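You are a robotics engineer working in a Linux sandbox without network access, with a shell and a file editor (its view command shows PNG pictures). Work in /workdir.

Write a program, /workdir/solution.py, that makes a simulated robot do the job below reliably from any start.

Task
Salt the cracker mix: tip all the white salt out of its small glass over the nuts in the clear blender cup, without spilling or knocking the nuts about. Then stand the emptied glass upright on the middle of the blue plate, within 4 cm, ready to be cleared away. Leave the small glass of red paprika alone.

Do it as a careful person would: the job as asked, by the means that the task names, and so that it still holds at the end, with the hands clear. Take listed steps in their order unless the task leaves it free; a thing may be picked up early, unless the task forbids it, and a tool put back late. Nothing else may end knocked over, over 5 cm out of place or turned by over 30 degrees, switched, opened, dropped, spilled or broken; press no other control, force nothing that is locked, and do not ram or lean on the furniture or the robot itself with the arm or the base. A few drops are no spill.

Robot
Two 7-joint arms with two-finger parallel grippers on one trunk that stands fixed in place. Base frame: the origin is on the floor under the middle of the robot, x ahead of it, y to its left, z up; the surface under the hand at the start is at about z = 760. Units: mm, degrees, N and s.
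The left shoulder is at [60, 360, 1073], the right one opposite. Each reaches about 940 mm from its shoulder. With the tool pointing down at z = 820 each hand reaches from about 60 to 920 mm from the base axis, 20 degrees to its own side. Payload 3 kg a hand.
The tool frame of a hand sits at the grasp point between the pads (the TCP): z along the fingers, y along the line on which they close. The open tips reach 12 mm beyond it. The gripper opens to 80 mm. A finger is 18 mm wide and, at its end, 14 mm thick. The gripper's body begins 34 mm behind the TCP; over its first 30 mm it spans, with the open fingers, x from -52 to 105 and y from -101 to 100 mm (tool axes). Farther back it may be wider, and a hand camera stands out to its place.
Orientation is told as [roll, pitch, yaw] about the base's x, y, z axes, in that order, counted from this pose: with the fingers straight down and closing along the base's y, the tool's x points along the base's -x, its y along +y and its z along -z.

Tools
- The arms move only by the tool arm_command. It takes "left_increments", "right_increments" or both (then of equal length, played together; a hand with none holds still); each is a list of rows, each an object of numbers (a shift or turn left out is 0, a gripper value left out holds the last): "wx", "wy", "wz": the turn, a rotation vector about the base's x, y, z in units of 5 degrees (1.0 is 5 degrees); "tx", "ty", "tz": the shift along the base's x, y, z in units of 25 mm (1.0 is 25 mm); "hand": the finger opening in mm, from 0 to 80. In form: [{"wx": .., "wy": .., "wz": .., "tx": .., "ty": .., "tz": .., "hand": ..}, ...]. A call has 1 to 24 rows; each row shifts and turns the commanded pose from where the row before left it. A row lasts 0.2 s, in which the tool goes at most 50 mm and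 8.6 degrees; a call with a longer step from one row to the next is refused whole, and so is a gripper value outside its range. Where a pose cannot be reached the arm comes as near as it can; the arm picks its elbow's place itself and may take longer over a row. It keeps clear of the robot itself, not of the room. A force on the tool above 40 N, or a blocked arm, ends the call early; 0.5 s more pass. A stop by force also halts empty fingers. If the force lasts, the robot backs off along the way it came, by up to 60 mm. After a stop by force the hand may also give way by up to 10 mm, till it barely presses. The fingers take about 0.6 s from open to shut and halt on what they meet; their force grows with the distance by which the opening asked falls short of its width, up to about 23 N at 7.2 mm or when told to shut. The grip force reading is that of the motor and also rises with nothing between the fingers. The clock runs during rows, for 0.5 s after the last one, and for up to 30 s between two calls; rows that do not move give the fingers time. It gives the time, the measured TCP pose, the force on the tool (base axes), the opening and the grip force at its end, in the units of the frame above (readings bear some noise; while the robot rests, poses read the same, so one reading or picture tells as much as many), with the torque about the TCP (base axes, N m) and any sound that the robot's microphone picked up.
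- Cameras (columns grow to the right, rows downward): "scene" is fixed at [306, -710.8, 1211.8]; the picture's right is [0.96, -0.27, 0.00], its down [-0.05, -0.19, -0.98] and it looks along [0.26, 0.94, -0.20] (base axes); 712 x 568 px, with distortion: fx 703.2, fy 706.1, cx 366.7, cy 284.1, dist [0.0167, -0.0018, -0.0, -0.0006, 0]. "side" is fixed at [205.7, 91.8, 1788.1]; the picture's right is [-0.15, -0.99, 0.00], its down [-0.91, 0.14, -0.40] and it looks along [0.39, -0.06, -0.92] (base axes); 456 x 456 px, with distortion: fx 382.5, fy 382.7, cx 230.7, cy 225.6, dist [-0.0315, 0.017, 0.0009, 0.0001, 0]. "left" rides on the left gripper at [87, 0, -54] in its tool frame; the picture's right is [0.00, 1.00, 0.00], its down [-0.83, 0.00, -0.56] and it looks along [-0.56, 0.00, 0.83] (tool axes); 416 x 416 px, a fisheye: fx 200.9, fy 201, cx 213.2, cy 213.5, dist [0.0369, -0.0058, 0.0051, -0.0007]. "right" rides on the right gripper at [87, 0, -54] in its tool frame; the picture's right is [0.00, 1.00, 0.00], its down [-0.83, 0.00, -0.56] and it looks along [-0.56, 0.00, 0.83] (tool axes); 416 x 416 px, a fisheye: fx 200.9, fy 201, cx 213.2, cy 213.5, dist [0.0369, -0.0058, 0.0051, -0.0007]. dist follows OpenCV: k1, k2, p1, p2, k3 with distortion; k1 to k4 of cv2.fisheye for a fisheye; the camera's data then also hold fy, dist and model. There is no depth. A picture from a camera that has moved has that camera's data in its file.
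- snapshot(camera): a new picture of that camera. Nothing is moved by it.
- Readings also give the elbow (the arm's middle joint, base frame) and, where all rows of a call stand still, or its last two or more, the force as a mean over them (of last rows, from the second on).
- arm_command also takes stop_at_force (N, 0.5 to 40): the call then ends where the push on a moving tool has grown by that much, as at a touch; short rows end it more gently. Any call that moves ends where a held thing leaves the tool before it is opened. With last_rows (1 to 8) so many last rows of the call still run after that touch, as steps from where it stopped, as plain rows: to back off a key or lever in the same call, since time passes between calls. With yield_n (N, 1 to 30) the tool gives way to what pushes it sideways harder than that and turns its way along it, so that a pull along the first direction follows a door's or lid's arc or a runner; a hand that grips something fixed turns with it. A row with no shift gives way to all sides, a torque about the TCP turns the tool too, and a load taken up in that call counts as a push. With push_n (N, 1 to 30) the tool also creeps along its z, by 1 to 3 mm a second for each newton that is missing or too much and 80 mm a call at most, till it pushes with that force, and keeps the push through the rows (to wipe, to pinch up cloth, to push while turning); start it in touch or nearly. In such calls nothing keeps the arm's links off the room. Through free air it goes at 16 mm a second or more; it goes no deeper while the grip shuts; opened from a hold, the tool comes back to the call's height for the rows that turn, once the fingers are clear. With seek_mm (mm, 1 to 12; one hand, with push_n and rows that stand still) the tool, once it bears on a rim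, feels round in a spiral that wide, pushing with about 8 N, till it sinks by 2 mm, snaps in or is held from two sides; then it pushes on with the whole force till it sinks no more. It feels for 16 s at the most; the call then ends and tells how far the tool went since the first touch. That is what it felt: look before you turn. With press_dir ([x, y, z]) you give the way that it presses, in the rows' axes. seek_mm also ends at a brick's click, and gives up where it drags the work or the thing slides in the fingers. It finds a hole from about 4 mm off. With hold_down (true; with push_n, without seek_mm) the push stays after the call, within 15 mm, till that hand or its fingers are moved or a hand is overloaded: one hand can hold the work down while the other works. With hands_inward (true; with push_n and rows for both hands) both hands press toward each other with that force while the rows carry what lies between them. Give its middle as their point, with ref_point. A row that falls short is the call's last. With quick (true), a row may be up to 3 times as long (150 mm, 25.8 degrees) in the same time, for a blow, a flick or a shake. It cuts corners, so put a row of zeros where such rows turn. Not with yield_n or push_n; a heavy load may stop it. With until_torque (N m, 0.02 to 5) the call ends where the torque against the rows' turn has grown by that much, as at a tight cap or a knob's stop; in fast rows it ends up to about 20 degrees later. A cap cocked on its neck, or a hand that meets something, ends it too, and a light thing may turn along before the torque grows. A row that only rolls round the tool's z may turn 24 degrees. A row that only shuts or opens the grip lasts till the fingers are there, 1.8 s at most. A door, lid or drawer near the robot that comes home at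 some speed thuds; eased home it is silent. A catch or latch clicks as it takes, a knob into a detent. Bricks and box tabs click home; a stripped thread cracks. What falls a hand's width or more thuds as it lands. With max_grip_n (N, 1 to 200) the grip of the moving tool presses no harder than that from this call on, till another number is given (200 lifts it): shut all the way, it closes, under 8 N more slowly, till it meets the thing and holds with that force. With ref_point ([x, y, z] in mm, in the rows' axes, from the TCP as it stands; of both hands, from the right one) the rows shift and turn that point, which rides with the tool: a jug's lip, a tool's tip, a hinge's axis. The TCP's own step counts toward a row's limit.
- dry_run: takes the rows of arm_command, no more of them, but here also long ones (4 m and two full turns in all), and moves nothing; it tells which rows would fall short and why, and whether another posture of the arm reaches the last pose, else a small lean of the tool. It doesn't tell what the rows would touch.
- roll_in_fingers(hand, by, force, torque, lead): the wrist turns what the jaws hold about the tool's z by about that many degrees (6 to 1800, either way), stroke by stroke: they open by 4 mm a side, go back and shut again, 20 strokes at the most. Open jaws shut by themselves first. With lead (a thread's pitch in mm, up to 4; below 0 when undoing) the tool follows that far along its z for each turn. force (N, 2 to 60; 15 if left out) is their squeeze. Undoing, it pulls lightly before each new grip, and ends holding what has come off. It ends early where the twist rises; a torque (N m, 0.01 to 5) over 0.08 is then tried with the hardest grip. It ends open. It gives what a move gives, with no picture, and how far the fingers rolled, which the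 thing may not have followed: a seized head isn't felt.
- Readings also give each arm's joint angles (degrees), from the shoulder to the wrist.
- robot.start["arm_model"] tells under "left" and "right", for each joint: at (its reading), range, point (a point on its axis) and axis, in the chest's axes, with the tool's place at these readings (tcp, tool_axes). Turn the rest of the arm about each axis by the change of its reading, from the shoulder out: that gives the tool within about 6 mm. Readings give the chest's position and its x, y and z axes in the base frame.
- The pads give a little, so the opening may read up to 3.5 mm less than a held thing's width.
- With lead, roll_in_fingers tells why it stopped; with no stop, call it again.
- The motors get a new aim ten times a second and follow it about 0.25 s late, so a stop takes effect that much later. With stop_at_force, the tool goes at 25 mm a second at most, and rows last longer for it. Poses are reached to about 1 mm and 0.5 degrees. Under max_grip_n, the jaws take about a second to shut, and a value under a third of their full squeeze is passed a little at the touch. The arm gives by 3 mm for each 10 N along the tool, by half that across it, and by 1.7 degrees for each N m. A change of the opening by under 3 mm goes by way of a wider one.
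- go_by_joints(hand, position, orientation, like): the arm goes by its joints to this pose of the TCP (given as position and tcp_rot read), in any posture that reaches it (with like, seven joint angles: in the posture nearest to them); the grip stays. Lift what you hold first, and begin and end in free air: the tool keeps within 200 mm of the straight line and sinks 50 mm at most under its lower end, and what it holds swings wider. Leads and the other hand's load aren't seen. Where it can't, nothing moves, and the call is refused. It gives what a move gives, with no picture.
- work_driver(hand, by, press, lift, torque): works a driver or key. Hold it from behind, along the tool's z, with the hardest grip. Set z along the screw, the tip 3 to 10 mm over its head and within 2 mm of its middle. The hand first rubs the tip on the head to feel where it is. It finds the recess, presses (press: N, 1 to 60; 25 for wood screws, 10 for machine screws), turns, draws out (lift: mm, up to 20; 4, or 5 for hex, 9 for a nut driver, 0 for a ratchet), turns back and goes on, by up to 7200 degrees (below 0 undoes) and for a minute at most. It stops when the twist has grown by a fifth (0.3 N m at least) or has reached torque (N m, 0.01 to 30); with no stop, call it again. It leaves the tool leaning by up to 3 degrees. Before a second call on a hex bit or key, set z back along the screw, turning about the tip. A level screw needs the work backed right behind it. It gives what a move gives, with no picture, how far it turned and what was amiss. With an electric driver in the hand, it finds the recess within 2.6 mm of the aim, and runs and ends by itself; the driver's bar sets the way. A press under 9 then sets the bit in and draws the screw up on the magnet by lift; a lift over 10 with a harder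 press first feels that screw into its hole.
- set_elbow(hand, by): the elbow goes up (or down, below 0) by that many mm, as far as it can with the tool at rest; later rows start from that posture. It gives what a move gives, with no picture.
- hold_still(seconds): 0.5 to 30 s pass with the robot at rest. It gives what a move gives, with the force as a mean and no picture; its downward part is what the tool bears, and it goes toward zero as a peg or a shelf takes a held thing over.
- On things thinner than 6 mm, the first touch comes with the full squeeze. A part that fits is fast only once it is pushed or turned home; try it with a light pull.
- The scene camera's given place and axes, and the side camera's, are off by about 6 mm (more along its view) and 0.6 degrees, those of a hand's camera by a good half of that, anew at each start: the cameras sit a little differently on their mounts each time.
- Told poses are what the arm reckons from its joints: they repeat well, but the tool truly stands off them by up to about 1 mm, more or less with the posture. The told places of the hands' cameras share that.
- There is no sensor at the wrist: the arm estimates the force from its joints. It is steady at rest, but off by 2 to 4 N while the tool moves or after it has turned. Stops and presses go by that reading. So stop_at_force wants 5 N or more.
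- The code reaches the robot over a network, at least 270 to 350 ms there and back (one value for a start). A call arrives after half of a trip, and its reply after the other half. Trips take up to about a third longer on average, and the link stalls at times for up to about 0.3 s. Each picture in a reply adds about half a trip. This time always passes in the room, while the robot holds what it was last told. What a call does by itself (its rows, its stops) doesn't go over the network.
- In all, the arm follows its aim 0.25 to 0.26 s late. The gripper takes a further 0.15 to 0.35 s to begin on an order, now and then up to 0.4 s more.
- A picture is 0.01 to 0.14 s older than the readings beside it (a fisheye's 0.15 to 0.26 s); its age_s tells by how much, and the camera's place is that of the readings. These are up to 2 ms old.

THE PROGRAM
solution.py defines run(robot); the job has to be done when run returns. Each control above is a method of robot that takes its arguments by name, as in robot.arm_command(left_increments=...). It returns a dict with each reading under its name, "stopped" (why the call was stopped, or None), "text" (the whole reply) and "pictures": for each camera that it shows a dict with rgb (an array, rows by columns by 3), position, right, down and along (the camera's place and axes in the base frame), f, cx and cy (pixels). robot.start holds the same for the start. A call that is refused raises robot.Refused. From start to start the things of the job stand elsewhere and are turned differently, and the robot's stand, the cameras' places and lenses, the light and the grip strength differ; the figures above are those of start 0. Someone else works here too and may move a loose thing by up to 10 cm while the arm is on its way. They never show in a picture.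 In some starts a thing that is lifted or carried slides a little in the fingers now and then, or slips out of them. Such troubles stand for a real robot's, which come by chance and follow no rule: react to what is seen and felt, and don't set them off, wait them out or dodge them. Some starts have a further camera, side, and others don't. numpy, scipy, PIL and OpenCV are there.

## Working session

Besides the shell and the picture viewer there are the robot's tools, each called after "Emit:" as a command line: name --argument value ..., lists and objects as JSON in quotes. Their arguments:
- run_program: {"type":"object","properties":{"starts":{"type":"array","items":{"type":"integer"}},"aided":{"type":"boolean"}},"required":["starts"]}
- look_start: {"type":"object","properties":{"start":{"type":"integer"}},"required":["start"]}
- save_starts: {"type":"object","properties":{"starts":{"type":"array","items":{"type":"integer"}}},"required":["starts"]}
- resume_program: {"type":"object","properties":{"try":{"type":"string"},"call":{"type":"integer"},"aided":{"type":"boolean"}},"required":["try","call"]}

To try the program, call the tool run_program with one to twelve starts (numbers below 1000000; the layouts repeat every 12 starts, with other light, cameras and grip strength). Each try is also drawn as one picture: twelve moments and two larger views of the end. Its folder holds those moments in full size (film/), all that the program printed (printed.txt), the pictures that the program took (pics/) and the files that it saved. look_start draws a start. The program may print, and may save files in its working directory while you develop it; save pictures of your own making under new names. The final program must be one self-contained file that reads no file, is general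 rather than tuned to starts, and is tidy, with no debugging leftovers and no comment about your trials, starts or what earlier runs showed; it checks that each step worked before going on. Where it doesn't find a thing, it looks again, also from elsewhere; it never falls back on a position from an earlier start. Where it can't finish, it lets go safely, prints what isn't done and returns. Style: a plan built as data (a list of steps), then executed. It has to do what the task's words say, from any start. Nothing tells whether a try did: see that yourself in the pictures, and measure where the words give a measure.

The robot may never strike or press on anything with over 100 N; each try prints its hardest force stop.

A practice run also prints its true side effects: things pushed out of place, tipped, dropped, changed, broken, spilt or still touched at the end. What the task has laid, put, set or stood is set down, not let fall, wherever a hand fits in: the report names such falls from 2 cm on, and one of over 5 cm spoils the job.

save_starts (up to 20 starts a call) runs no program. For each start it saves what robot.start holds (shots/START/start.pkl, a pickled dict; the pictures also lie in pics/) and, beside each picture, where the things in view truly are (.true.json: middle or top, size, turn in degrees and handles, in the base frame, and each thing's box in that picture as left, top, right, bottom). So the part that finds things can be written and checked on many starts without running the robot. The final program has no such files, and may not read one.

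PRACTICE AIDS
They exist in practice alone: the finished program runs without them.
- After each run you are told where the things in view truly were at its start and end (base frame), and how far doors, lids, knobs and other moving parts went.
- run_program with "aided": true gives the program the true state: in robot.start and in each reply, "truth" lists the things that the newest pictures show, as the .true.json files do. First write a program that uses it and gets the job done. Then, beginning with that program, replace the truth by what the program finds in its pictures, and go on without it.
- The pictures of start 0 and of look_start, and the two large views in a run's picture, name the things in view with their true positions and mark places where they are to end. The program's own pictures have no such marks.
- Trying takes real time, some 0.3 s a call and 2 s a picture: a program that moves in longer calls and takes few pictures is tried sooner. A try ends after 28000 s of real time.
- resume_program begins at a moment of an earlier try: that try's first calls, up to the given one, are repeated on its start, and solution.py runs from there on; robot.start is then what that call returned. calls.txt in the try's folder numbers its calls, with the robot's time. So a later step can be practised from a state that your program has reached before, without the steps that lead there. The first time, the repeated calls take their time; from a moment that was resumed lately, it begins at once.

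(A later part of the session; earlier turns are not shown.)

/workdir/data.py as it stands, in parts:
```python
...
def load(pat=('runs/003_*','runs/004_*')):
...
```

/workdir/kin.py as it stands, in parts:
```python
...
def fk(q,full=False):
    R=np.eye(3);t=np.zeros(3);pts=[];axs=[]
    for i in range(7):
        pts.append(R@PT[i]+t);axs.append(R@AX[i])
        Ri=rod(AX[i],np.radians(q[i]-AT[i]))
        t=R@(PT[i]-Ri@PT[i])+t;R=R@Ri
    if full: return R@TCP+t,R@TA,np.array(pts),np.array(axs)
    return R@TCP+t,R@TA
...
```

```bash
cd /workdir && cut -c1-260 runs/005_start40/dbg.txt; echo; cut -c1-260 runs/005_start42/dbg.txt | head -24; echo; cut -c1-200 runs/005_start36/dbg.txt; python3 -c "
import kin;print(kin.RG, kin.AT)"
```

```text
find the blender cup and the salt glass ok  t 3.6 [743.4, 70.0, 1040.2] q [46, 26, -28, 100, 62, 33, 107] w 80.0 F [1.8, 1.2, 1.4]  {'blue ': [500, -38, 780], 'blend': [852, -101, 888], 'salt ': [877, -9, 844]} 
hover over the glass             ok  t 11.3 [867.1, 9.3, 935.2] q [24, 60, -9, 60, 95, 42, 72] w 57.9 F [3.6, -0.1, 0.4]  {'blue ': [500, -38, 780], 'blend': [850, -102, 888], 'salt ': [876, -10, 844]} 
lower the hand beside the glass  ok  t 17.8 [859.9, 21.9, 838.3] q [23, 69, -8, 56, 101, 42, 64] w 57.9 F [-2.5, 0.7, 1.2]  {'blue ': [500, -38, 780], 'blend': [850, -102, 888], 'salt ': [877, -9, 844]} 
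put the fingers round the glass  ok  t 21.2 [876.1, -7.8, 829.5] q [24, 81, -10, 37, 96, 40, 75] w 57.9 F [1.1, 0.1, -0.4]  {'blue ': [500, -38, 780], 'blend': [850, -102, 888], 'salt ': [876, -8, 844]} 
grip the glass                   ok  t 25.0 [876.3, -7.7, 829.6] q [24, 81, -10, 37, 96, 40, 75] w 38.7 F [0.7, -0.2, 0.8]  {'blue ': [500, -38, 780], 'blend': [850, -102, 888]} 
lift the glass                   ok  t 27.9 [868.9, 4.5, 954.2] q [25, 59, -9, 59, 93, 42, 75] w 38.7 F [2.3, 0.4, -1.0]  {'blue ': [500, -38, 780], 'blend': [850, -102, 888]} 
find the blender cup             ok  t 27.9 [868.9, 4.5, 954.2] q [25, 59, -9, 59, 93, 42, 75] w 38.7 F [2.3, 0.4, -1.0]  {'blue ': [500, -38, 780], 'blend': [850, -102, 888]} 
carry the glass to the cup       ok  t 29.7 [777.8, -24.9, 966.0] q [34, 42, -5, 83, 122, 20, 52] w 38.7 F [1.6, 0.0, -1.0]  {'blue ': [500, -38, 780], 'blend': [852, -101, 888]} 
tilt the glass over the cup      ok  t 33.9 [876.5, -83.6, 937.9] q [34, 83, -24, 24, 66, 28, 59] w 38.7 F [-1.8, 0.9, -1.3]  {'blue ': [500, -38, 780], 'blend': [850, -100, 888]} 
tip the salt out                 ok  t 44.3 [857.4, -102.4, 932.9] q [15, 78, 40, 47, 15, 0, -37] w 38.7 F [-3.2, -0.5, -2.2]  {'blue ': [500, -38, 780], 'blend': [850, -100, 888]} 
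turn the glass upright           ok  t 51.7 [777.0, -24.0, 964.7] q [-16, 82, 86, 81, 60, -28, 44] w 38.7 F [0.4, 0.0, -1.5]  {'blue ': [500, -38, 780], 'blend': [850, -100, 888]} 
find the blue plate              ok  t 51.7 [777.0, -24.0, 964.7] q [-16, 82, 86, 81, 60, -28, 44] w 38.7 F [0.4, 0.0, -1.5]  {'blue ': [500, -38, 780], 'blend': [850, -100, 888]} 
carry the glass to the plate     BAD t 54.5 [645.2, 26.3, 962.6] q [-40, 69, 84, 118, 63, -12, 47] w 38.7 F [2.3, -1.2, -2.2] stopped in row 6 ( {'blue ': [500, -38, 780], 'blend': [850, -100, 888]} ['the left upper arm leant on something, up to 157 N', 'harde
get clear                        ok  t 54.5 [645.2, 26.3, 962.6] q [-40, 69, 84, 118, 63, -12, 47] w 38.7 F [2.3, -1.2, -2.2] stopped in row 6 ( {'blue ': [500, -38, 780], 'blend': [850, -100, 888]} ['the left upper arm leant on something, up to 157 N', 'harde
find the blue plate              ok  t 54.5 [645.2, 26.3, 962.6] q [-40, 69, 84, 118, 63, -12, 47] w 38.7 F [2.3, -1.2, -2.2] stopped in row 6 ( {'blue ': [500, -38, 780], 'blend': [850, -100, 888]} ['the left upper arm leant on something, up to 157 N', 'harde
carry the glass to the plate     BAD t 56.4 [644.2, 26.7, 961.5] q [-40, 69, 84, 118, 63, -12, 47] w 38.7 F [2.5, -0.2, -1.0] stopped in row 1 ( {'blue ': [500, -38, 780], 'blend': [850, -100, 888]} ['the left upper arm leant on something, up to 41 N', 'hardes
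get clear                        ok  t 56.4 [644.2, 26.7, 961.5] q [-40, 69, 84, 118, 63, -12, 47] w 38.7 F [2.5, -0.2, -1.0] stopped in row 1 ( {'blue ': [500, -38, 780], 'blend': [850, -100, 888]} ['the left upper arm leant on something, up to 41 N', 'hardes
find the blue plate              ok  t 56.4 [644.2, 26.7, 961.5] q [-40, 69, 84, 118, 63, -12, 47] w 38.7 F [2.5, -0.2, -1.0] stopped in row 1 ( {'blue ': [500, -38, 780], 'blend': [850, -100, 888]} ['the left upper arm leant on something, up to 41 N', 'hardes
carry the glass to the plate     BAD t 57.9 [643.1, 25.5, 961.0] q [-40, 68, 84, 118, 63, -12, 47] w 38.7 F [1.9, -0.5, -1.4] stopped in row 1 ( {'blue ': [500, -38, 780], 'blend': [850, -100, 888]} ['the left upper arm leant on something, up to 33 N', 'hardes
get clear                        ok  t 57.9 [643.1, 25.5, 961.0] q [-40, 68, 84, 118, 63, -12, 47] w 38.7 F [1.9, -0.5, -1.4] stopped in row 1 ( {'blue ': [500, -38, 780], 'blend': [850, -100, 888]} ['the left upper arm leant on something, up to 33 N', 'hardes
find the blue plate              ok  t 57.9 [643.1, 25.5, 961.0] q [-40, 68, 84, 118, 63, -12, 47] w 38.7 F [1.9, -0.5, -1.4] stopped in row 1 ( {'blue ': [500, -38, 780], 'blend': [850, -100, 888]} ['the left upper arm leant on something, up to 33 N', 'hardes
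carry the glass to the plate     BAD t 59.2 [642.1, 24.9, 960.5] q [-40, 68, 84, 118, 63, -12, 47] w 38.7 F [2.0, -0.3, -1.7] stopped in row 2 ( {'blue ': [500, -38, 780], 'blend': [850, -100, 888]} ['the left upper arm leant on something, up to 37 N', 'hardes
get clear                        ok  t 59.2 [642.1, 24.9, 960.5] q [-40, 68, 84, 118, 63, -12, 47] w 38.7 F [2.0, -0.3, -1.7] stopped in row 2 ( {'blue ': [500, -38, 780], 'blend': [850, -100, 888]} ['the left upper arm leant on something, up to 37 N', 'hardes
find the blue plate              ok  t 59.2 [642.1, 24.9, 960.5] q [-40, 68, 84, 118, 63, -12, 47] w 38.7 F [2.0, -0.3, -1.7] stopped in row 2 ( {'blue ': [500, -38, 780], 'blend': [850, -100, 888]} ['the left upper arm leant on something, up to 37 N', 'hardes
carry the glass to the plate     BAD t 60.6 [640.5, 24.1, 959.5] q [-40, 69, 84, 119, 63, -12, 47] w 38.7 F [1.9, -0.6, -2.2] stopped in row 2 ( {'blue ': [500, -38, 780], 'blend': [850, -100, 888]} ['the left upper arm leant on something, up to 41 N', 'hardes
get clear                        ok  t 60.6 [640.5, 24.1, 959.5] q [-40, 69, 84, 119, 63, -12, 47] w 38.7 F [1.9, -0.6, -2.2] stopped in row 2 ( {'blue ': [500, -38, 780], 'blend': [850, -100, 888]} ['the left upper arm leant on something, up to 41 N', 'hardes
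find the blue plate              ok  t 60.6 [640.5, 24.1, 959.5] q [-40, 69, 84, 119, 63, -12, 47] w 38.7 F [1.9, -0.6, -2.2] stopped in row 2 ( {'blue ': [500, -38, 780], 'blend': [850, -100, 888]} ['the left upper arm leant on something, up to 41 N', 'hardes
carry the glass to the plate     BAD t 62.0 [639.4, 23.6, 959.0] q [-40, 68, 83, 119, 63, -12, 47] w 38.7 F [2.5, 1.0, -2.1] stopped in row 1 ( {'blue ': [500, -38, 780], 'blend': [850, -100, 888]} ['the left upper arm leant on something, up to 25 N', 'hardest
get clear                        ok  t 62.0 [639.4, 23.6, 959.0] q [-40, 68, 83, 119, 63, -12, 47] w 38.7 F [2.5, 1.0, -2.1] stopped in row 1 ( {'blue ': [500, -38, 780], 'blend': [850, -100, 888]} ['the left upper arm leant on something, up to 25 N', 'hardest
find the blue plate              ok  t 62.0 [639.4, 23.6, 959.0] q [-40, 68, 83, 119, 63, -12, 47] w 38.7 F [2.5, 1.0, -2.1] stopped in row 1 ( {'blue ': [500, -38, 780], 'blend': [850, -100, 888]} ['the left upper arm leant on something, up to 25 N', 'hardest
carry the glass to the plate     BAD t 63.4 [639.1, 23.6, 958.5] q [-40, 68, 83, 119, 63, -12, 47] w 38.7 F [2.7, 0.5, -2.3] stopped in row 2 ( {'blue ': [500, -38, 780], 'blend': [850, -100, 888]} ['the left upper arm leant on something, up to 32 N', 'hardest
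get clear                        ok  t 63.4 [639.1, 23.6, 958.5] q [-40, 68, 83, 119, 63, -12, 47] w 38.7 F [2.7, 0.5, -2.3] stopped in row 2 ( {'blue ': [500, -38, 780], 'blend': [850, -100, 888]} ['the left upper arm leant on something, up to 32 N', 'hardest
find the blue plate              ok  t 63.4 [639.1, 23.6, 958.5] q [-40, 68, 83, 119, 63, -12, 47] w 38.7 F [2.7, 0.5, -2.3] stopped in row 2 ( {'blue ': [500, -38, 780], 'blend': [850, -100, 888]} ['the left upper arm leant on something, up to 32 N', 'hardest
carry the glass to the plate     BAD t 64.9 [638.3, 23.1, 958.3] q [-40, 68, 83, 119, 63, -11, 47] w 38.7 F [1.2, 0.8, -1.9] stopped in row 2 ( {'blue ': [500, -38, 780], 'blend': [850, -100, 888]} ['the left upper arm leant on something, up to 22 N', 'hardest
get clear                        ok  t 64.9 [638.3, 23.1, 958.3] q [-40, 68, 83, 119, 63, -11, 47] w 38.7 F [1.2, 0.8, -1.9] stopped in row 2 ( {'blue ': [500, -38, 780], 'blend': [850, -100, 888]} ['the left upper arm leant on something, up to 22 N', 'hardest
put the glass back               ok  t 80.4 [865.0, 14.6, 963.6] q [-3, 63, 41, 65, 46, 23, 83] w 67.8 F [-0.3, 1.4, 0.6]  {'blue ': [500, -38, 780], 'blend': [850, -100, 888]} ['hardest press of base, trunk or arm so far: 95 N', 'stops so far: 8']

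find the blender cup and the salt glass ok  t 3.6 [743.5, 69.9, 1039.9] q [46, 26, -28, 100, 61, 33, 107] w 80.1 F [-2.8, 1.0, 3.7]  {'blue ': [545, -50, 780], 'blend': [853, -102, 888], 'salt ': [892, 40, 844]} 
hover over the glass             ok  t 10.4 [879.6, 57.0, 935.2] q [23, 58, -10, 64, 99, 38, 70] w 58.1 F [-4.1, 2.0, 0.8]  {'blue ': [545, -50, 780], 'blend': [852, -102, 888], 'salt ': [891, 41, 844]} 
lower the hand beside the glass  ok  t 16.8 [871.1, 70.7, 837.4] q [21, 66, -8, 61, 106, 39, 60] w 58.1 F [1.1, -1.6, 1.9]  {'blue ': [545, -50, 780], 'blend': [852, -102, 888], 'salt ': [891, 40, 844]} 
put the fingers round the glass  ok  t 20.2 [890.6, 40.7, 829.8] q [23, 76, -10, 46, 102, 36, 69] w 58.1 F [0.2, 1.1, -1.4]  {'blue ': [545, -50, 780], 'blend': [852, -102, 888], 'salt ': [891, 41, 844]} 
grip the glass                   ok  t 23.2 [890.6, 40.8, 829.9] q [23, 76, -9, 46, 102, 36, 69] w 38.8 F [0.6, 0.9, -1.8]  {'blue ': [545, -50, 780], 'blend': [852, -102, 888]} 
lift the glass                   ok  t 26.1 [881.2, 52.7, 955.2] q [25, 57, -12, 64, 99, 39, 73] w 38.8 F [0.3, -0.1, -0.4]  {'blue ': [545, -50, 780], 'blend': [852, -102, 888]} 
find the blender cup             ok  t 26.1 [881.2, 52.7, 955.2] q [25, 57, -12, 64, 99, 39, 73] w 38.8 F [0.3, -0.1, -0.4]  {'blue ': [545, -50, 780], 'blend': [852, -102, 888]} 
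carry the glass to the cup       ok  t 28.1 [778.9, -25.4, 964.3] q [34, 42, -6, 83, 122, 20, 53] w 38.8 F [-0.8, 2.9, -1.6]  {'blue ': [545, -50, 780], 'blend': [852, -101, 888]} 
tilt the glass over the cup      ok  t 32.5 [876.3, -83.9, 939.0] q [34, 84, -27, 23, 68, 29, 60] w 38.8 F [0.5, 1.3, -3.0]  {'blue ': [545, -50, 780], 'blend': [850, -101, 888]} 
tip the salt out                 ok  t 43.4 [860.5, -104.2, 937.3] q [12, 82, 45, 45, -9, 1, -17] w 37.4 F [4.6, -0.1, -5.5]  {'blue ': [545, -50, 780], 'blend': [850, -101, 888]} 
turn the glass upright           BAD t 47.3 [825.5, -72.8, 947.5] q [7, 63, 36, 72, 7, -2, 25] w 37.4 F [3.1, 0.0, -3.7]  {'blue ': [545, -50, 780], 'blend': [850, -101, 888]} 
get clear                        ok  t 51.8 [826.0, -72.6, 999.7] q [9, 59, 40, 68, 56, -2, 87] w 37.4 F [0.1, 1.7, -1.9]  {'blue ': [545, -50, 780], 'blend': [850, -101, 888]} 
find the blue plate              ok  t 51.8 [826.0, -72.6, 999.7] q [9, 59, 40, 68, 56, -2, 87] w 37.4 F [0.1, 1.7, -1.9]  {'blue ': [545, -50, 780], 'blend': [850, -101, 888]} 
carry the glass to the plate     BAD t 55.4 [621.6, 17.0, 964.1] q [-41, 58, 78, 121, 59, 2, 55] w 37.4 F [-0.3, 1.1, -0.5] stopped in row 9 ( {'blue ': [545, -50, 780], 'blend': [850, -101, 888]} ['the left upper arm leant on something, up to 183 N', 'hardest
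get clear                        ok  t 55.4 [621.6, 17.0, 964.1] q [-41, 58, 78, 121, 59, 2, 55] w 37.4 F [-0.3, 1.1, -0.5] stopped in row 9 ( {'blue ': [545, -50, 780], 'blend': [850, -101, 888]} ['the left upper arm leant on something, up to 183 N', 'hardest
find the blue plate              ok  t 55.4 [621.6, 17.0, 964.1] q [-41, 58, 78, 121, 59, 2, 55] w 37.4 F [-0.3, 1.1, -0.5] stopped in row 9 ( {'blue ': [545, -50, 780], 'blend': [850, -101, 888]} ['the left upper arm leant on something, up to 183 N', 'hardest
carry the glass to the plate     BAD t 57.0 [615.3, 19.3, 963.3] q [-42, 56, 78, 123, 59, 4, 55] w 37.4 F [-0.1, 0.1, -0.8] stopped in row 2 ( {'blue ': [545, -50, 780], 'blend': [850, -101, 888]} ['the left upper arm leant on something, up to 39 N', 'hardest 
get clear                        ok  t 57.0 [615.3, 19.3, 963.3] q [-42, 56, 78, 123, 59, 4, 55] w 37.4 F [-0.1, 0.1, -0.8] stopped in row 2 ( {'blue ': [545, -50, 780], 'blend': [850, -101, 888]} ['the left upper arm leant on something, up to 39 N', 'hardest 
find the blue plate              ok  t 57.0 [615.3, 19.3, 963.3] q [-42, 56, 78, 123, 59, 4, 55] w 37.4 F [-0.1, 0.1, -0.8] stopped in row 2 ( {'blue ': [545, -50, 780], 'blend': [850, -101, 888]} ['the left upper arm leant on something, up to 39 N', 'hardest 
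carry the glass to the plate     BAD t 58.3 [614.3, 18.9, 963.0] q [-42, 56, 78, 123, 59, 4, 55] w 37.4 F [-0.1, -0.5, -0.7] stopped in row 2 ( {'blue ': [545, -50, 780], 'blend': [850, -101, 888]} ['the left upper arm leant on something, up to 12 N', 'hardest
get clear                        ok  t 58.3 [614.3, 18.9, 963.0] q [-42, 56, 78, 123, 59, 4, 55] w 37.4 F [-0.1, -0.5, -0.7] stopped in row 2 ( {'blue ': [545, -50, 780], 'blend': [850, -101, 888]} ['the left upper arm leant on something, up to 12 N', 'hardest
find the blue plate              ok  t 58.3 [614.3, 18.9, 963.0] q [-42, 56, 78, 123, 59, 4, 55] w 37.4 F [-0.1, -0.5, -0.7] stopped in row 2 ( {'blue ': [545, -50, 780], 'blend': [850, -101, 888]} ['the left upper arm leant on something, up to 12 N', 'hardest
carry the glass to the plate     BAD t 59.8 [612.9, 18.5, 962.5] q [-42, 56, 78, 123, 58, 4, 55] w 37.4 F [0.3, -1.2, -0.7] stopped in row 2 ( {'blue ': [545, -50, 780], 'blend': [850, -101, 888]} ['the left upper arm leant on something, up to 13 N', 'hardest 
get clear                        ok  t 59.8 [612.9, 18.5, 962.5] q [-42, 56, 78, 123, 58, 4, 55] w 37.4 F [0.3, -1.2, -0.7] stopped in row 2 ( {'blue ': [545, -50, 780], 'blend': [850, -101, 888]} ['the left upper arm leant on something, up to 13 N', 'hardest 

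find the blender cup and the salt glass ok  t 3.5 [742.8, 69.9, 1039.6] q [47, 26, -28, 100, 62, 33, 107] w 80.0 F [1.0, -1.6, -0.4]  {'blue ': [450, 185, 780], 'blend': [752, -50, 888], 'salt ': [731
hover over the glass             ok  t 10.2 [720.4, 95.6, 935.1] q [30, 30, -14, 109, 116, 44, 45] w 58.0 F [2.1, -1.2, 0.3]  {'blue ': [450, 185, 780], 'blend': [752, -50, 888], 'salt ': [730, 81, 84
lower the hand beside the glass  ok  t 16.5 [709.8, 111.0, 838.0] q [28, 40, -14, 108, 124, 50, 35] w 58.0 F [1.3, 0.0, -0.5]  {'blue ': [450, 185, 780], 'blend': [752, -50, 888], 'salt ': [730, 80, 8
put the fingers round the glass  ok  t 19.8 [729.3, 81.0, 829.8] q [28, 44, -13, 102, 124, 48, 37] w 58.0 F [-1.8, -0.5, 0.9]  {'blue ': [450, 185, 780], 'blend': [752, -50, 888], 'salt ': [730, 81, 8
grip the glass                   ok  t 22.7 [729.5, 80.9, 829.7] q [28, 44, -13, 102, 124, 48, 37] w 38.4 F [-1.7, -0.4, 1.3]  {'blue ': [450, 185, 780], 'blend': [752, -50, 888]} 
lift the glass                   ok  t 25.6 [721.0, 93.8, 955.0] q [30, 28, -14, 109, 114, 43, 47] w 38.4 F [-0.9, -0.4, 0.6]  {'blue ': [450, 185, 780], 'blend': [752, -50, 888]} 
find the blender cup             ok  t 25.6 [721.0, 93.8, 955.0] q [30, 28, -14, 109, 114, 43, 47] w 38.4 F [-0.9, -0.4, 0.6]  {'blue ': [450, 185, 780], 'blend': [752, -50, 888]} 
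carry the glass to the cup       ok  t 27.3 [679.6, 26.1, 965.7] q [38, 25, -11, 111, 137, 28, 36] w 38.4 F [-1.1, -0.6, -0.1]  {'blue ': [450, 185, 780], 'blend': [751, -49, 888]} 
tilt the glass over the cup      ok  t 31.3 [776.1, -33.2, 938.2] q [46, 47, -20, 82, 102, 21, 12] w 38.4 F [-0.6, -1.0, -1.4]  {'blue ': [450, 185, 780], 'blend': [751, -50, 888]} 
tip the salt out                 ok  t 41.4 [757.8, -52.1, 932.7] q [55, 49, -31, 86, 135, 30, -100] w 38.4 F [2.5, 0.2, -4.0]  {'blue ': [450, 185, 780], 'blend': [751, -50, 888]} 
turn the glass upright           ok  t 48.3 [678.7, 25.6, 964.9] q [37, 24, -10, 111, 136, 28, 37] w 38.4 F [-0.2, 0.0, -0.8]  {'blue ': [450, 185, 780], 'blend': [751, -50, 888]} 
find the blue plate              ok  t 48.3 [678.7, 25.6, 964.9] q [37, 24, -10, 111, 136, 28, 37] w 38.4 F [-0.2, 0.0, -0.8]  {'blue ': [450, 185, 780], 'blend': [751, -50, 888]} 
carry the glass to the plate     ok  t 52.2 [403.1, 306.2, 964.7] q [13, -21, -31, 167, 74, 58, 36] w 38.4 F [-1.6, 0.1, 0.5]  {'blend': [751, -50, 888], 'blue ': [455, 182, 780]} 
lower the glass over the plate   ok  t 55.0 [455.5, 182.9, 852.3] q [28, 13, -20, 154, 113, 64, 16] w 38.4 F [-0.5, -0.2, 1.1]  {'blend': [751, -50, 888], 'blue ': [448, 188, 780]} 
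set the glass down               ok  t 61.5 [447.5, 188.3, 807.9] q [26, 22, -19, 152, 115, 69, 11] w 38.4 F [1.2, 0.5, 0.8] stopped in row 15  {'blend': [751, -50, 888], 'blue ': [448, 188, 780]} 
let go and withdraw              ok  t 65.3 [438.1, 211.7, 964.9] q [24, -15, -21, 162, 96, 52, 34] w 67.6 F [-0.7, -0.7, -1.0]  {'blend': [751, -50, 888], 'blue ': [448, 188, 780], 'salt ': [448, 188
[[-164.  164.]
 [ -99.   99.]
 [-164.  164.]
 [   6.  174.]
 [-164.  164.]
 [ -33.  179.]
 [-209.  119.]] [  7.2  -13.97   7.19 119.07   1.95  74.87  13.98]
```

```bash
cd /workdir && ls runs/005_start40 runs/005_start40/film; grep -m2 "carry the glass to the plate" runs/005_start40/dbg.txt | cut -c200-700; cat runs/005_start40/printed.txt | cut -c1-300| head -5; python3 -c "
import kin,numpy as np
np.set_printoptions(precision=0,suppress=True)
for q in ([-40, 69, 84, 118, 63, -12, 47],[-41, 58, 78, 121, 59, 2, 55],[-16, 82, 86, 81, 60, -28, 44],[34, 83, -24, 24, 66, 28, 59],[13, -21, -31, 167, 74, 58, 36],[28, 13, -20, 154, 113, 64, 16]):
    p,R,pts,ax=kin.fk(np.array(q,float),True);print(q,p);print(pts)
"; for d in runs/005*; do echo $d $(grep -ho "hardest press[^']*" $d/dbg.txt | tail -1) $(grep -ho "leant[^']*" $d/dbg.txt | head -1); done
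```

```text
runs/005_start40:
calls.txt
dbg.txt
film
film.png
log.pkl
pics
printed.txt
solution.py

runs/005_start40/film:
00_0s.png
01_9s.png
02_18s.png
03_25s.png
04_34s.png
05_42s.png
06_56s.png
07_62s.png
08_68s.png
09_73s.png
10_78s.png
11_81s.png
['the left upper arm leant on something, up to 157 N', 'hardest press of base, trunk or arm so far: 95 N', 'stops so far: 1']
['the left upper arm leant on something, up to 41 N', 'hardest press of base, trunk or arm so far: 95 N', 'stops so far: 2']
Setback at 'carry the glass to the plate': stopped in row 6 (left hand): the arm was blocked (upper arm on something outside); the commanded pose is now the measured one
Setback at 'carry the glass to the plate': stopped in row 1 (left hand): the arm was blocked; the commanded pose is now the measured one
Setback at 'carry the glass to the plate': stopped in row 1 (left hand): the arm was blocked (upper arm on something outside); the commanded pose is now the measured one
Setback at 'carry the glass to the plate': stopped in row 2 (left hand): the arm was blocked (upper arm on something outside); the commanded pose is now the measured one
Setback at 'carry the glass to the plate': stopped in row 2 (left hand): the arm was blocked; the commanded pose is now the measured one
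[-40, 69, 84, 118, 63, -12, 47] [643.  20. 965.]
[[  60.  360. 1073.]
 [  60.  360. 1073.]
 [ 286.  550. 1186.]
 [ 341.  489. 1178.]
 [ 517.  146. 1103.]
 [ 517.  146. 1103.]
 [ 605.  104. 1005.]]
[-41, 58, 78, 121, 59, 2, 55] [627.  23. 962.]
[[  60.  360. 1073.]
 [  60.  360. 1073.]
 [ 262.  536. 1240.]
 [ 322.  481. 1226.]
 [ 510.  163. 1093.]
 [ 510.  163. 1093.]
 [ 601.  110. 1002.]]
[-16, 82, 86, 81, 60, -28, 44] [780. -19. 962.]
[[  60.  360. 1073.]
 [  60.  360. 1073.]
 [ 361.  446. 1117.]
 [ 384.  367. 1111.]
 [ 623.   56. 1106.]
 [ 623.   56. 1106.]
 [ 716.   46. 1003.]]
[34, 83, -24, 24, 66, 28, 59] [877. -82. 938.]
[[  60.  360. 1073.]
 [  60.  360. 1073.]
 [ 320.  185. 1112.]
 [ 346.  207. 1037.]
 [ 689.   16. 1010.]
 [ 689.   16. 1010.]
 [ 821.  -23.  995.]]
[13, -21, -31, 167, 74, 58, 36] [403. 307. 962.]
[[  60.  360. 1073.]
 [  60.  360. 1073.]
 [ -50.  386. 1368.]
 [  24.  412. 1393.]
 [ 297.  437. 1113.]
 [ 297.  437. 1113.]
 [ 370.  392. 1004.]]
[28, 13, -20, 154, 113, 64, 16] [454. 181. 850.]
[[  60.  360. 1073.]
 [  60.  360. 1073.]
 [ 123.  327. 1381.]
 [ 203.  316. 1363.]
 [ 376.  318. 1011.]
 [ 376.  318. 1011.]
 [ 421.  267.  890.]]
runs/005_start36
runs/005_start37
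runs/005_start38
runs/005_start39
runs/005_start40 hardest press of base, trunk or arm so far: 95 N leant on something, up to 157 N
runs/005_start41
runs/005_start42 hardest press of base, trunk or arm so far: 129 N leant on something, up to 183 N
runs/005_start43
runs/005_start44
runs/005_start45
runs/005_start46 leant on something, up to 8 N
runs/005_start47
```

View /workdir/runs/005_start40/film.png

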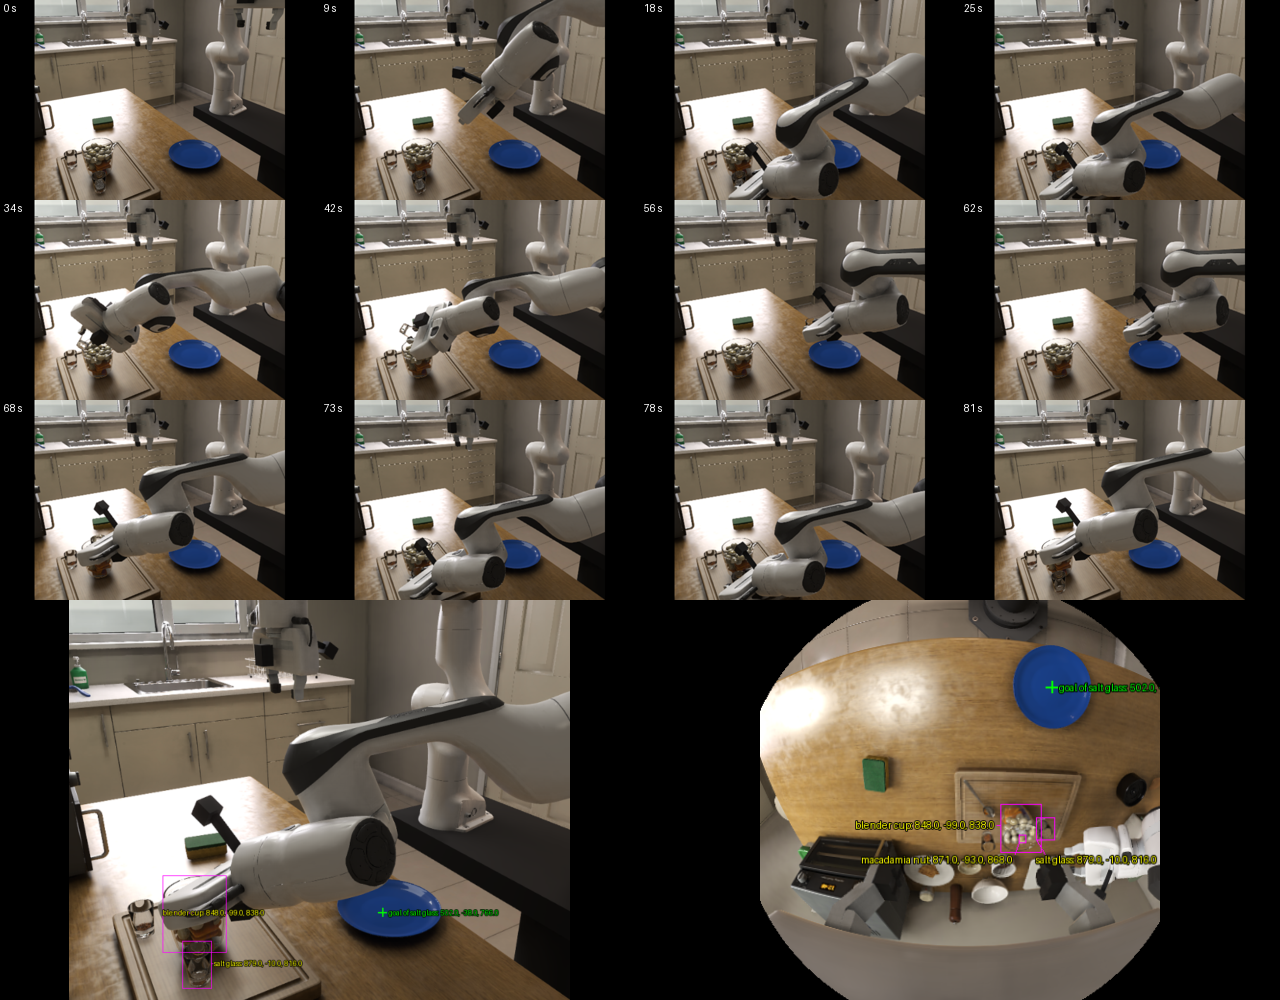

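```bash
cd /workdir && cut -c1-330 runs/005_start46/dbg.txt; grep -l leant runs/00[2-4]*/*.txt
```

```text
find the blender cup and the salt glass ok  t 3.6 [743.3, 69.8, 1040.2] q [46, 26, -28, 100, 62, 33, 107] w 80.0 F [1.6, 1.7, 3.7]  {'blue ': [480, 182, 780], 'blend': [801, -152, 888], 'salt ': [730, 0, 844]} 
hover over the glass             ok  t 10.1 [720.6, 18.6, 935.0] q [32, 34, -10, 102, 114, 41, 48] w 58.1 F [2.4, 1.1, 1.9]  {'blue ': [480, 182, 780], 'blend': [801, -151, 888], 'salt ': [729, -1, 844]} 
lower the hand beside the glass  ok  t 16.3 [711.7, 31.5, 836.8] q [30, 44, -10, 101, 121, 47, 38] w 58.1 F [0.2, 0.2, 0.3]  {'blue ': [480, 182, 780], 'blend': [801, -151, 888], 'salt ': [730, -1, 844]} 
put the fingers round the glass  ok  t 19.7 [729.7, -0.6, 829.6] q [31, 49, -9, 93, 121, 44, 41] w 58.1 F [-0.6, -0.6, 0.0]  {'blue ': [480, 182, 780], 'blend': [801, -151, 888], 'salt ': [729, 1, 844]} 
grip the glass                   ok  t 22.7 [729.8, -0.4, 829.8] q [31, 49, -9, 93, 121, 44, 41] w 39.4 F [-0.1, -0.9, -0.5]  {'blue ': [480, 182, 780], 'blend': [801, -151, 888]} 
lift the glass                   ok  t 25.6 [722.2, 13.3, 956.1] q [33, 33, -11, 101, 111, 41, 51] w 39.4 F [-0.7, -0.9, 0.1]  {'blue ': [480, 182, 780], 'blend': [801, -151, 888]} 
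find the blender cup             ok  t 25.6 [722.2, 13.3, 956.1] q [33, 33, -11, 101, 111, 41, 51] w 39.4 F [-0.7, -0.9, 0.1]  {'blue ': [480, 182, 780], 'blend': [801, -151, 888]} 
carry the glass to the cup       ok  t 27.4 [734.5, -69.2, 964.2] q [41, 40, -10, 88, 126, 23, 52] w 39.4 F [-0.5, -0.3, -1.4]  {'blue ': [480, 182, 780], 'blend': [800, -151, 888]} 
tilt the glass over the cup      ok  t 31.6 [827.4, -138.4, 938.0] q [44, 71, -23, 44, 78, 24, 44] w 39.4 F [-0.4, 0.0, -1.3]  {'blue ': [480, 182, 780], 'blend': [801, -149, 888]} 
tip the salt out                 ok  t 41.5 [808.9, -153.2, 932.3] q [40, 68, -7, 47, 98, 14, -75] w 39.4 F [-2.9, -0.5, -3.1]  {'blue ': [480, 182, 780], 'blend': [801, -149, 888]} 
turn the glass upright           ok  t 48.4 [733.4, -67.9, 964.6] q [39, 39, -7, 88, 126, 21, 49] w 38.2 F [0.3, -1.9, -0.3]  {'blue ': [480, 182, 780], 'blend': [801, -149, 888]} 
find the blue plate              ok  t 48.4 [733.4, -67.9, 964.6] q [39, 39, -7, 88, 126, 21, 49] w 38.2 F [0.3, -1.9, -0.3]  {'blue ': [480, 182, 780], 'blend': [801, -149, 888]} 
carry the glass to the plate     ok  t 52.7 [430.9, 302.9, 964.9] q [14, -16, -29, 163, 79, 59, 35] w 38.2 F [1.1, -1.9, 1.0]  {'blend': [801, -149, 888], 'blue ': [482, 178, 780]} 
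lower the glass over the plate   ok  t 55.7 [483.5, 176.4, 847.2] q [26, 16, -17, 149, 114, 63, 18] w 37.8 F [-0.4, -2.0, 0.6]  {'blend': [801, -149, 888], 'blue ': [478, 182, 780]} ['the left forearm leant on something, up to 8 N']
set the glass down               ok  t 61.9 [478.6, 179.6, 802.7] q [25, 23, -16, 147, 117, 64, 13] w 37.8 F [0.1, -0.1, -1.7] stopped in row 14  {'blend': [801, -149, 888], 'blue ': [478, 182, 780]} 
let go and withdraw              ok  t 66.2 [468.5, 203.5, 965.0] q [24, -10, -18, 157, 98, 50, 36] w 67.9 F [0.4, -0.1, -3.1]  {'blend': [801, -149, 888], 'blue ': [488, 182, 780], 'salt ': [476, 180, 822]} 
```

View /workdir/start0/pics/000_scene.png

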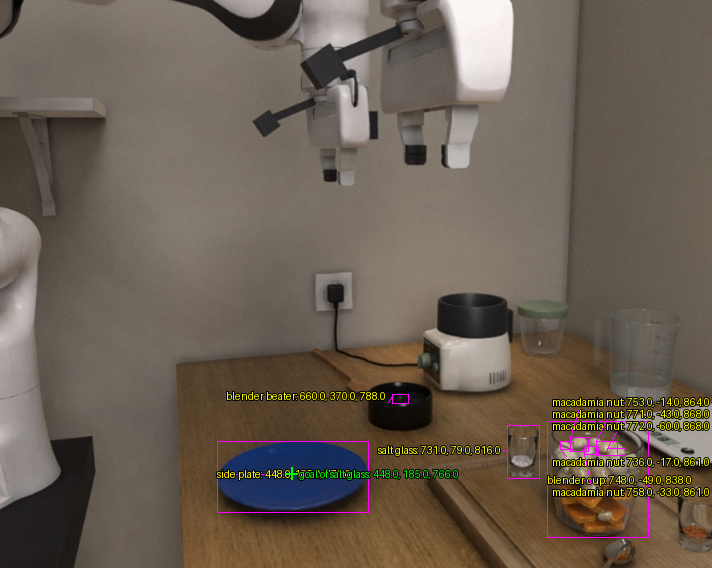

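View /workdir/start0/pics/000_side.png

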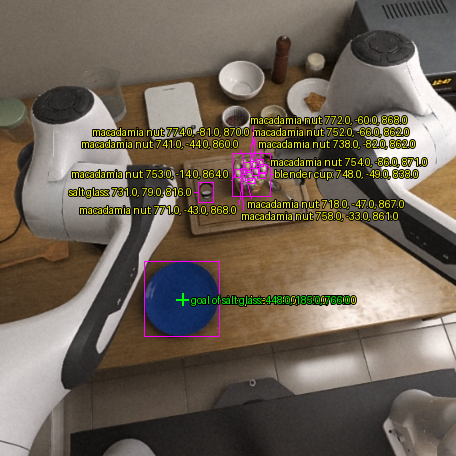

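```bash
cd /workdir && head -50 runs/005_start46/calls.txt | cut -c1-200; ls runs/005_start46/film; python3 -c "
import pickle,numpy as np
for s in range(20):
    st=pickle.load(open(f'shots/{s}/start.pkl','rb'))
    print(s,st['chest position'],np.round(st['pictures']['scene']['position']),np.round(st['pictures']['scene']['along'],2),list(st['pictures']))
"
```

```text
1 3.6 s go_by_joints
2 3.9 s snapshot
3 8.3 s arm_command
4 10.1 s arm_command
5 10.4 s snapshot
6 16.3 s arm_command
7 16.6 s snapshot
8 19.7 s arm_command
9 20.0 s snapshot
10 22.7 s arm_command
11 25.6 s arm_command
12 27.4 s arm_command
13 27.7 s snapshot
14 31.6 s arm_command
15 31.9 s snapshot
16 34.5 s arm_command
17 39.7 s arm_command
18 41.5 s hold_still
19 47.1 s arm_command
20 48.4 s arm_command
21 48.6 s snapshot
22 49.1 s dry_run
23 52.7 s arm_command
24 53.0 s snapshot
25 55.7 s arm_command
26 56.0 s snapshot
27 58.3 s arm_command
28 61.9 s arm_command
29 63.5 s arm_command
30 66.2 s arm_command
31 66.5 s snapshot
00_0s.png
01_8s.png
02_16s.png
03_23s.png
04_28s.png
05_34s.png
06_40s.png
07_47s.png
08_53s.png
09_58s.png
10_64s.png
11_67s.png
0 [0.1, -0.0, 1073.0] [ 306. -711. 1212.] [ 0.26  0.94 -0.2 ] ['scene', 'right', 'left', 'side']
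1 [-0.1, -0.1, 1073.0] [ 137. -641. 1331.] [ 0.49  0.77 -0.41] ['scene', 'right', 'left', 'side']
2 [-0.2, -0.1, 1072.9] [ 874. -616. 1234.] [-0.27  0.93 -0.26] ['scene', 'right', 'left', 'side']
3 [-0.1, -0.1, 1073.0] [1084. -609. 1281.] [-0.63  0.7  -0.35] ['scene', 'right', 'left', 'side']
4 [0.1, -0.1, 1073.0] [1033.  602. 1227.] [-0.5  -0.83 -0.26] ['scene', 'right', 'left', 'side']
5 [-0.1, -0.2, 1073.0] [  238. -1085.  1300.] [ 0.26  0.94 -0.22] ['scene', 'right', 'left', 'side']
6 [0.1, -0.1, 1072.9] [1016. -645. 1311.] [-0.48  0.79 -0.38] ['scene', 'right', 'left', 'side']
7 [-0.0, 0.1, 1072.9] [1001.  475. 1294.] [-0.52 -0.78 -0.35] ['scene', 'right', 'left', 'side']
8 [0.0, 0.1, 1073.1] [1105.  546. 1299.] [-0.65 -0.68 -0.34] ['scene', 'right', 'left', 'side']
9 [-0.2, 0.3, 1072.9] [1106.  479. 1337.] [-0.64 -0.64 -0.43] ['scene', 'right', 'left', 'side']
10 [-0.1, 0.1, 1073.0] [  86. -619. 1335.] [ 0.55  0.77 -0.33] ['scene', 'right', 'left', 'side']
11 [-0.1, 0.1, 1073.2] [ 890.  587. 1311.] [-0.36 -0.87 -0.34] ['scene', 'right', 'left', 'side']
12 [-0.0, 0.1, 1073.0] [1099. -448. 1265.] [-0.73  0.6  -0.33] ['scene', 'right', 'left', 'side']
13 [0.1, 0.0, 1072.9] [  280. -1054.  1434.] [ 0.24  0.9  -0.37] ['scene', 'right', 'left', 'side']
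14 [-0.0, -0.0, 1073.0] [ 969. -615. 1258.] [-0.41  0.86 -0.29] ['scene', 'right', 'left', 'side']
15 [0.1, -0.1, 1072.9] [ 996.  574. 1313.] [-0.56 -0.75 -0.36] ['scene', 'right', 'left', 'side']
16 [-0.0, -0.0, 1073.1] [ 967.  613. 1187.] [-0.45 -0.87 -0.21] ['scene', 'right', 'left', 'side']
17 [0.1, -0.1, 1073.0] [ 967. -604. 1346.] [-0.49  0.75 -0.44] ['scene', 'right', 'left', 'side']
18 [-0.1, 0.0, 1072.9] [ 922. -716. 1332.] [-0.36  0.85 -0.38] ['scene', 'right', 'left', 'side']
19 [0.0, -0.1, 1073.1] [ 763. -800. 1199.] [-0.23  0.95 -0.23] ['scene', 'right', 'left', 'side']
```

View /workdir/runs/005_start46/film.png

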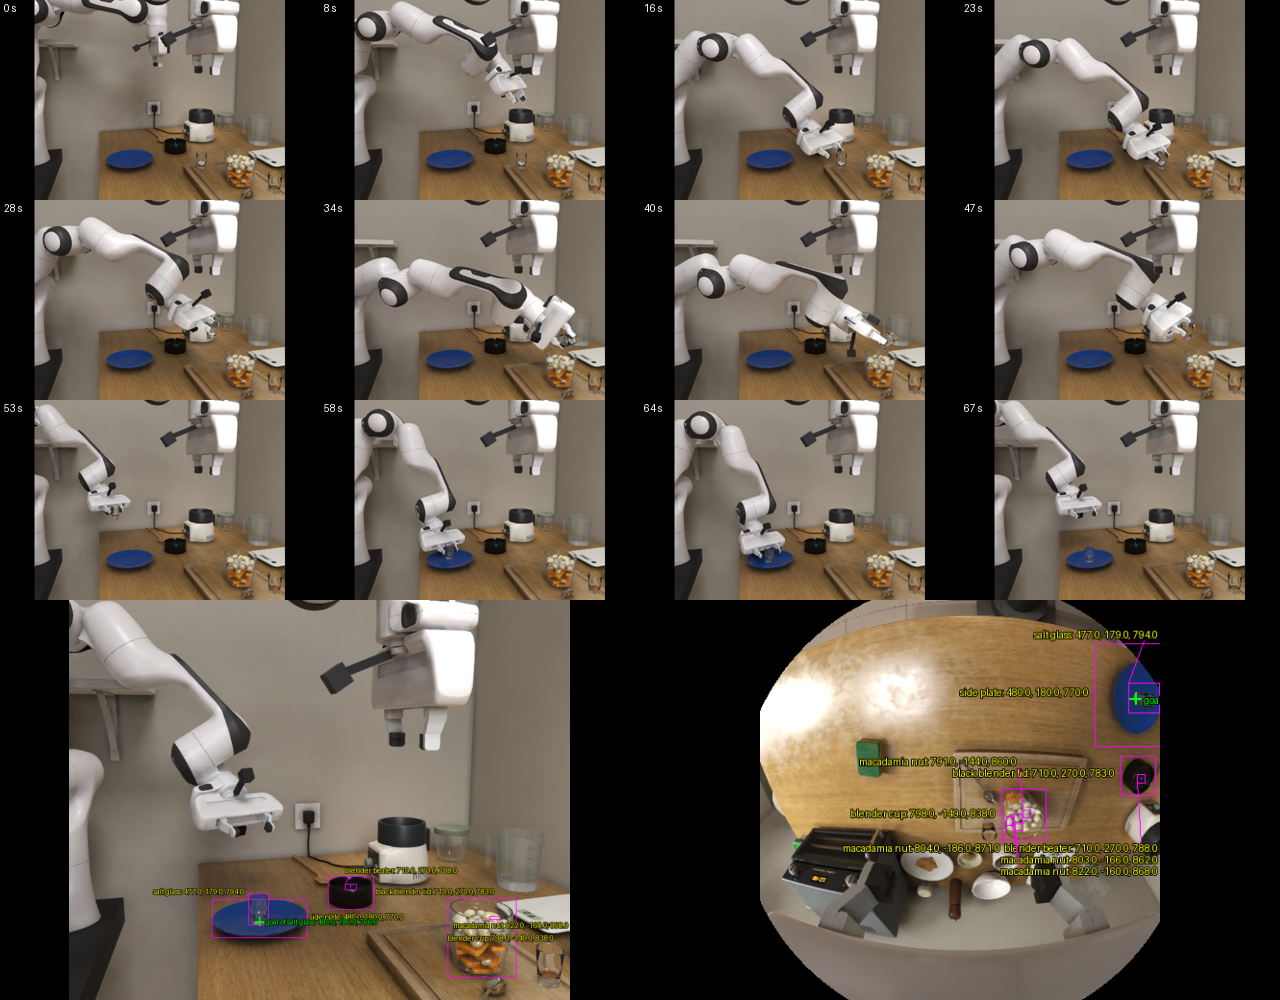

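```bash
cd /workdir && mkdir -p v && python3 -c "
import pickle,numpy as np,cv2
ims=[]
for s in (0,1,2,5,10,13,14,18,19):
    st=pickle.load(open(f'shots/{s}/start.pkl','rb'))
    im=st['pictures']['scene']['rgb'][:,:,::-1].copy()
    im=im[:300,:460]
    cv2.putText(im,str(s),(5,290),0,0.8,(0,255,255),2)
    ims.append(im)
cv2.imwrite('v/z.png',np.vstack([np.hstack(ims[i:i+3]) for i in (0,3,6)]))
"
```

```text
(no output)
```

View /workdir/v/z.png

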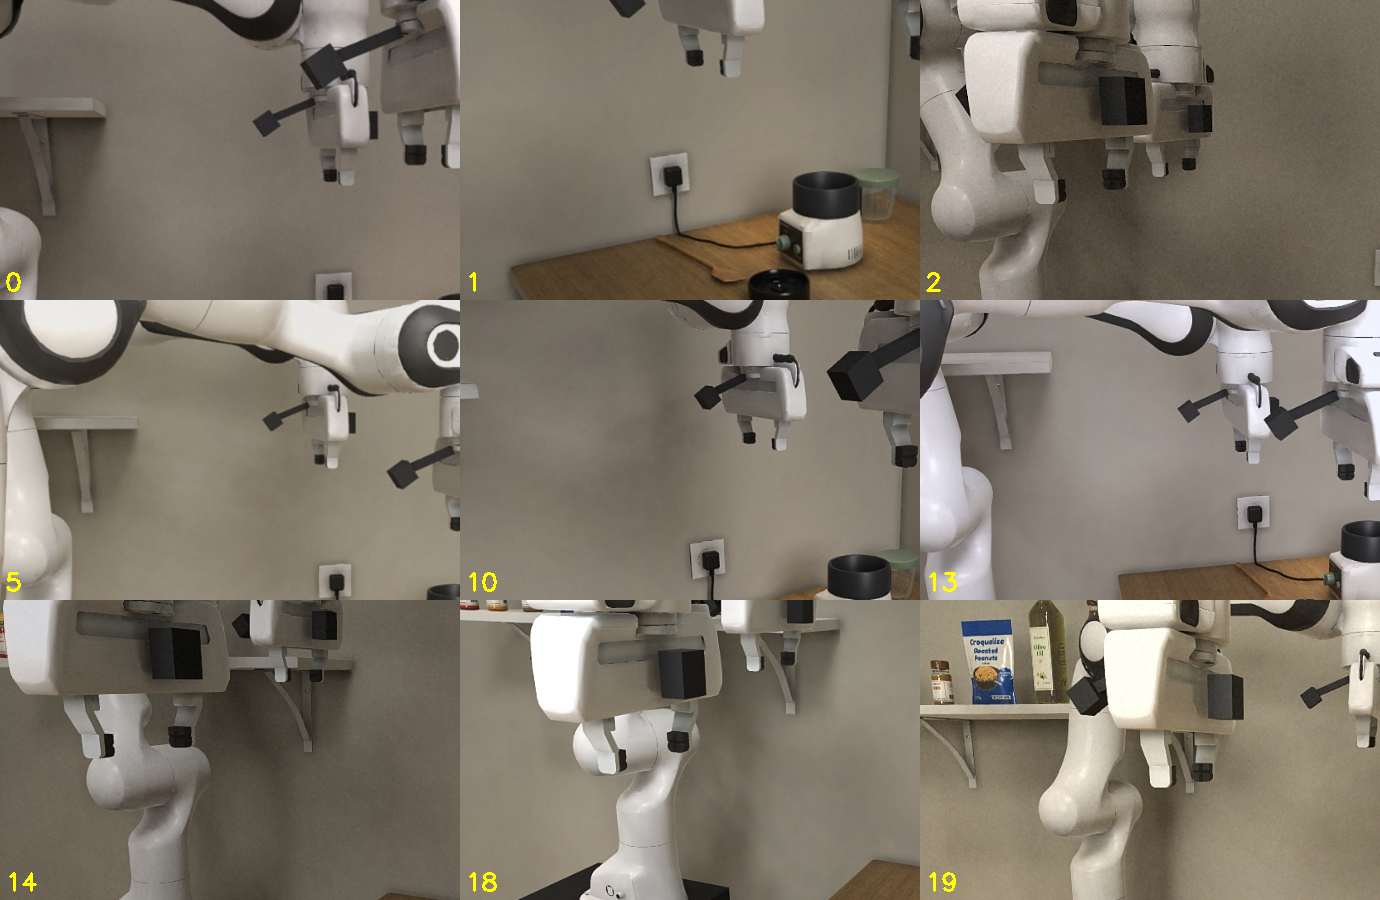

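```bash
cd /workdir && python3 -c "
import pickle,numpy as np,cv2
ims=[]
for s,(x,y) in ((0,(0,70)),(5,(20,90)),(13,(20,25)),(14,(220,30)),(18,(250,0)),(19,(0,0))):
    st=pickle.load(open(f'shots/{s}/start.pkl','rb'))
    im=st['pictures']['scene']['rgb'][:,:,::-1].copy()
    im=cv2.resize(im[y:y+150,x:x+150],None,fx=3,fy=3,interpolation=cv2.INTER_CUBIC)
    im=np.clip(im.astype(float)*150/im.mean(),0,255).astype(np.uint8)
    cv2.putText(im,f'{s} {x},{y}',(5,440),0,0.8,(0,0,255),2)
    ims.append(im)
cv2.imwrite('v/z.png',np.vstack([np.hstack(ims[i:i+3]) for i in (0,3)]))
"
```

```text
(no output)
```

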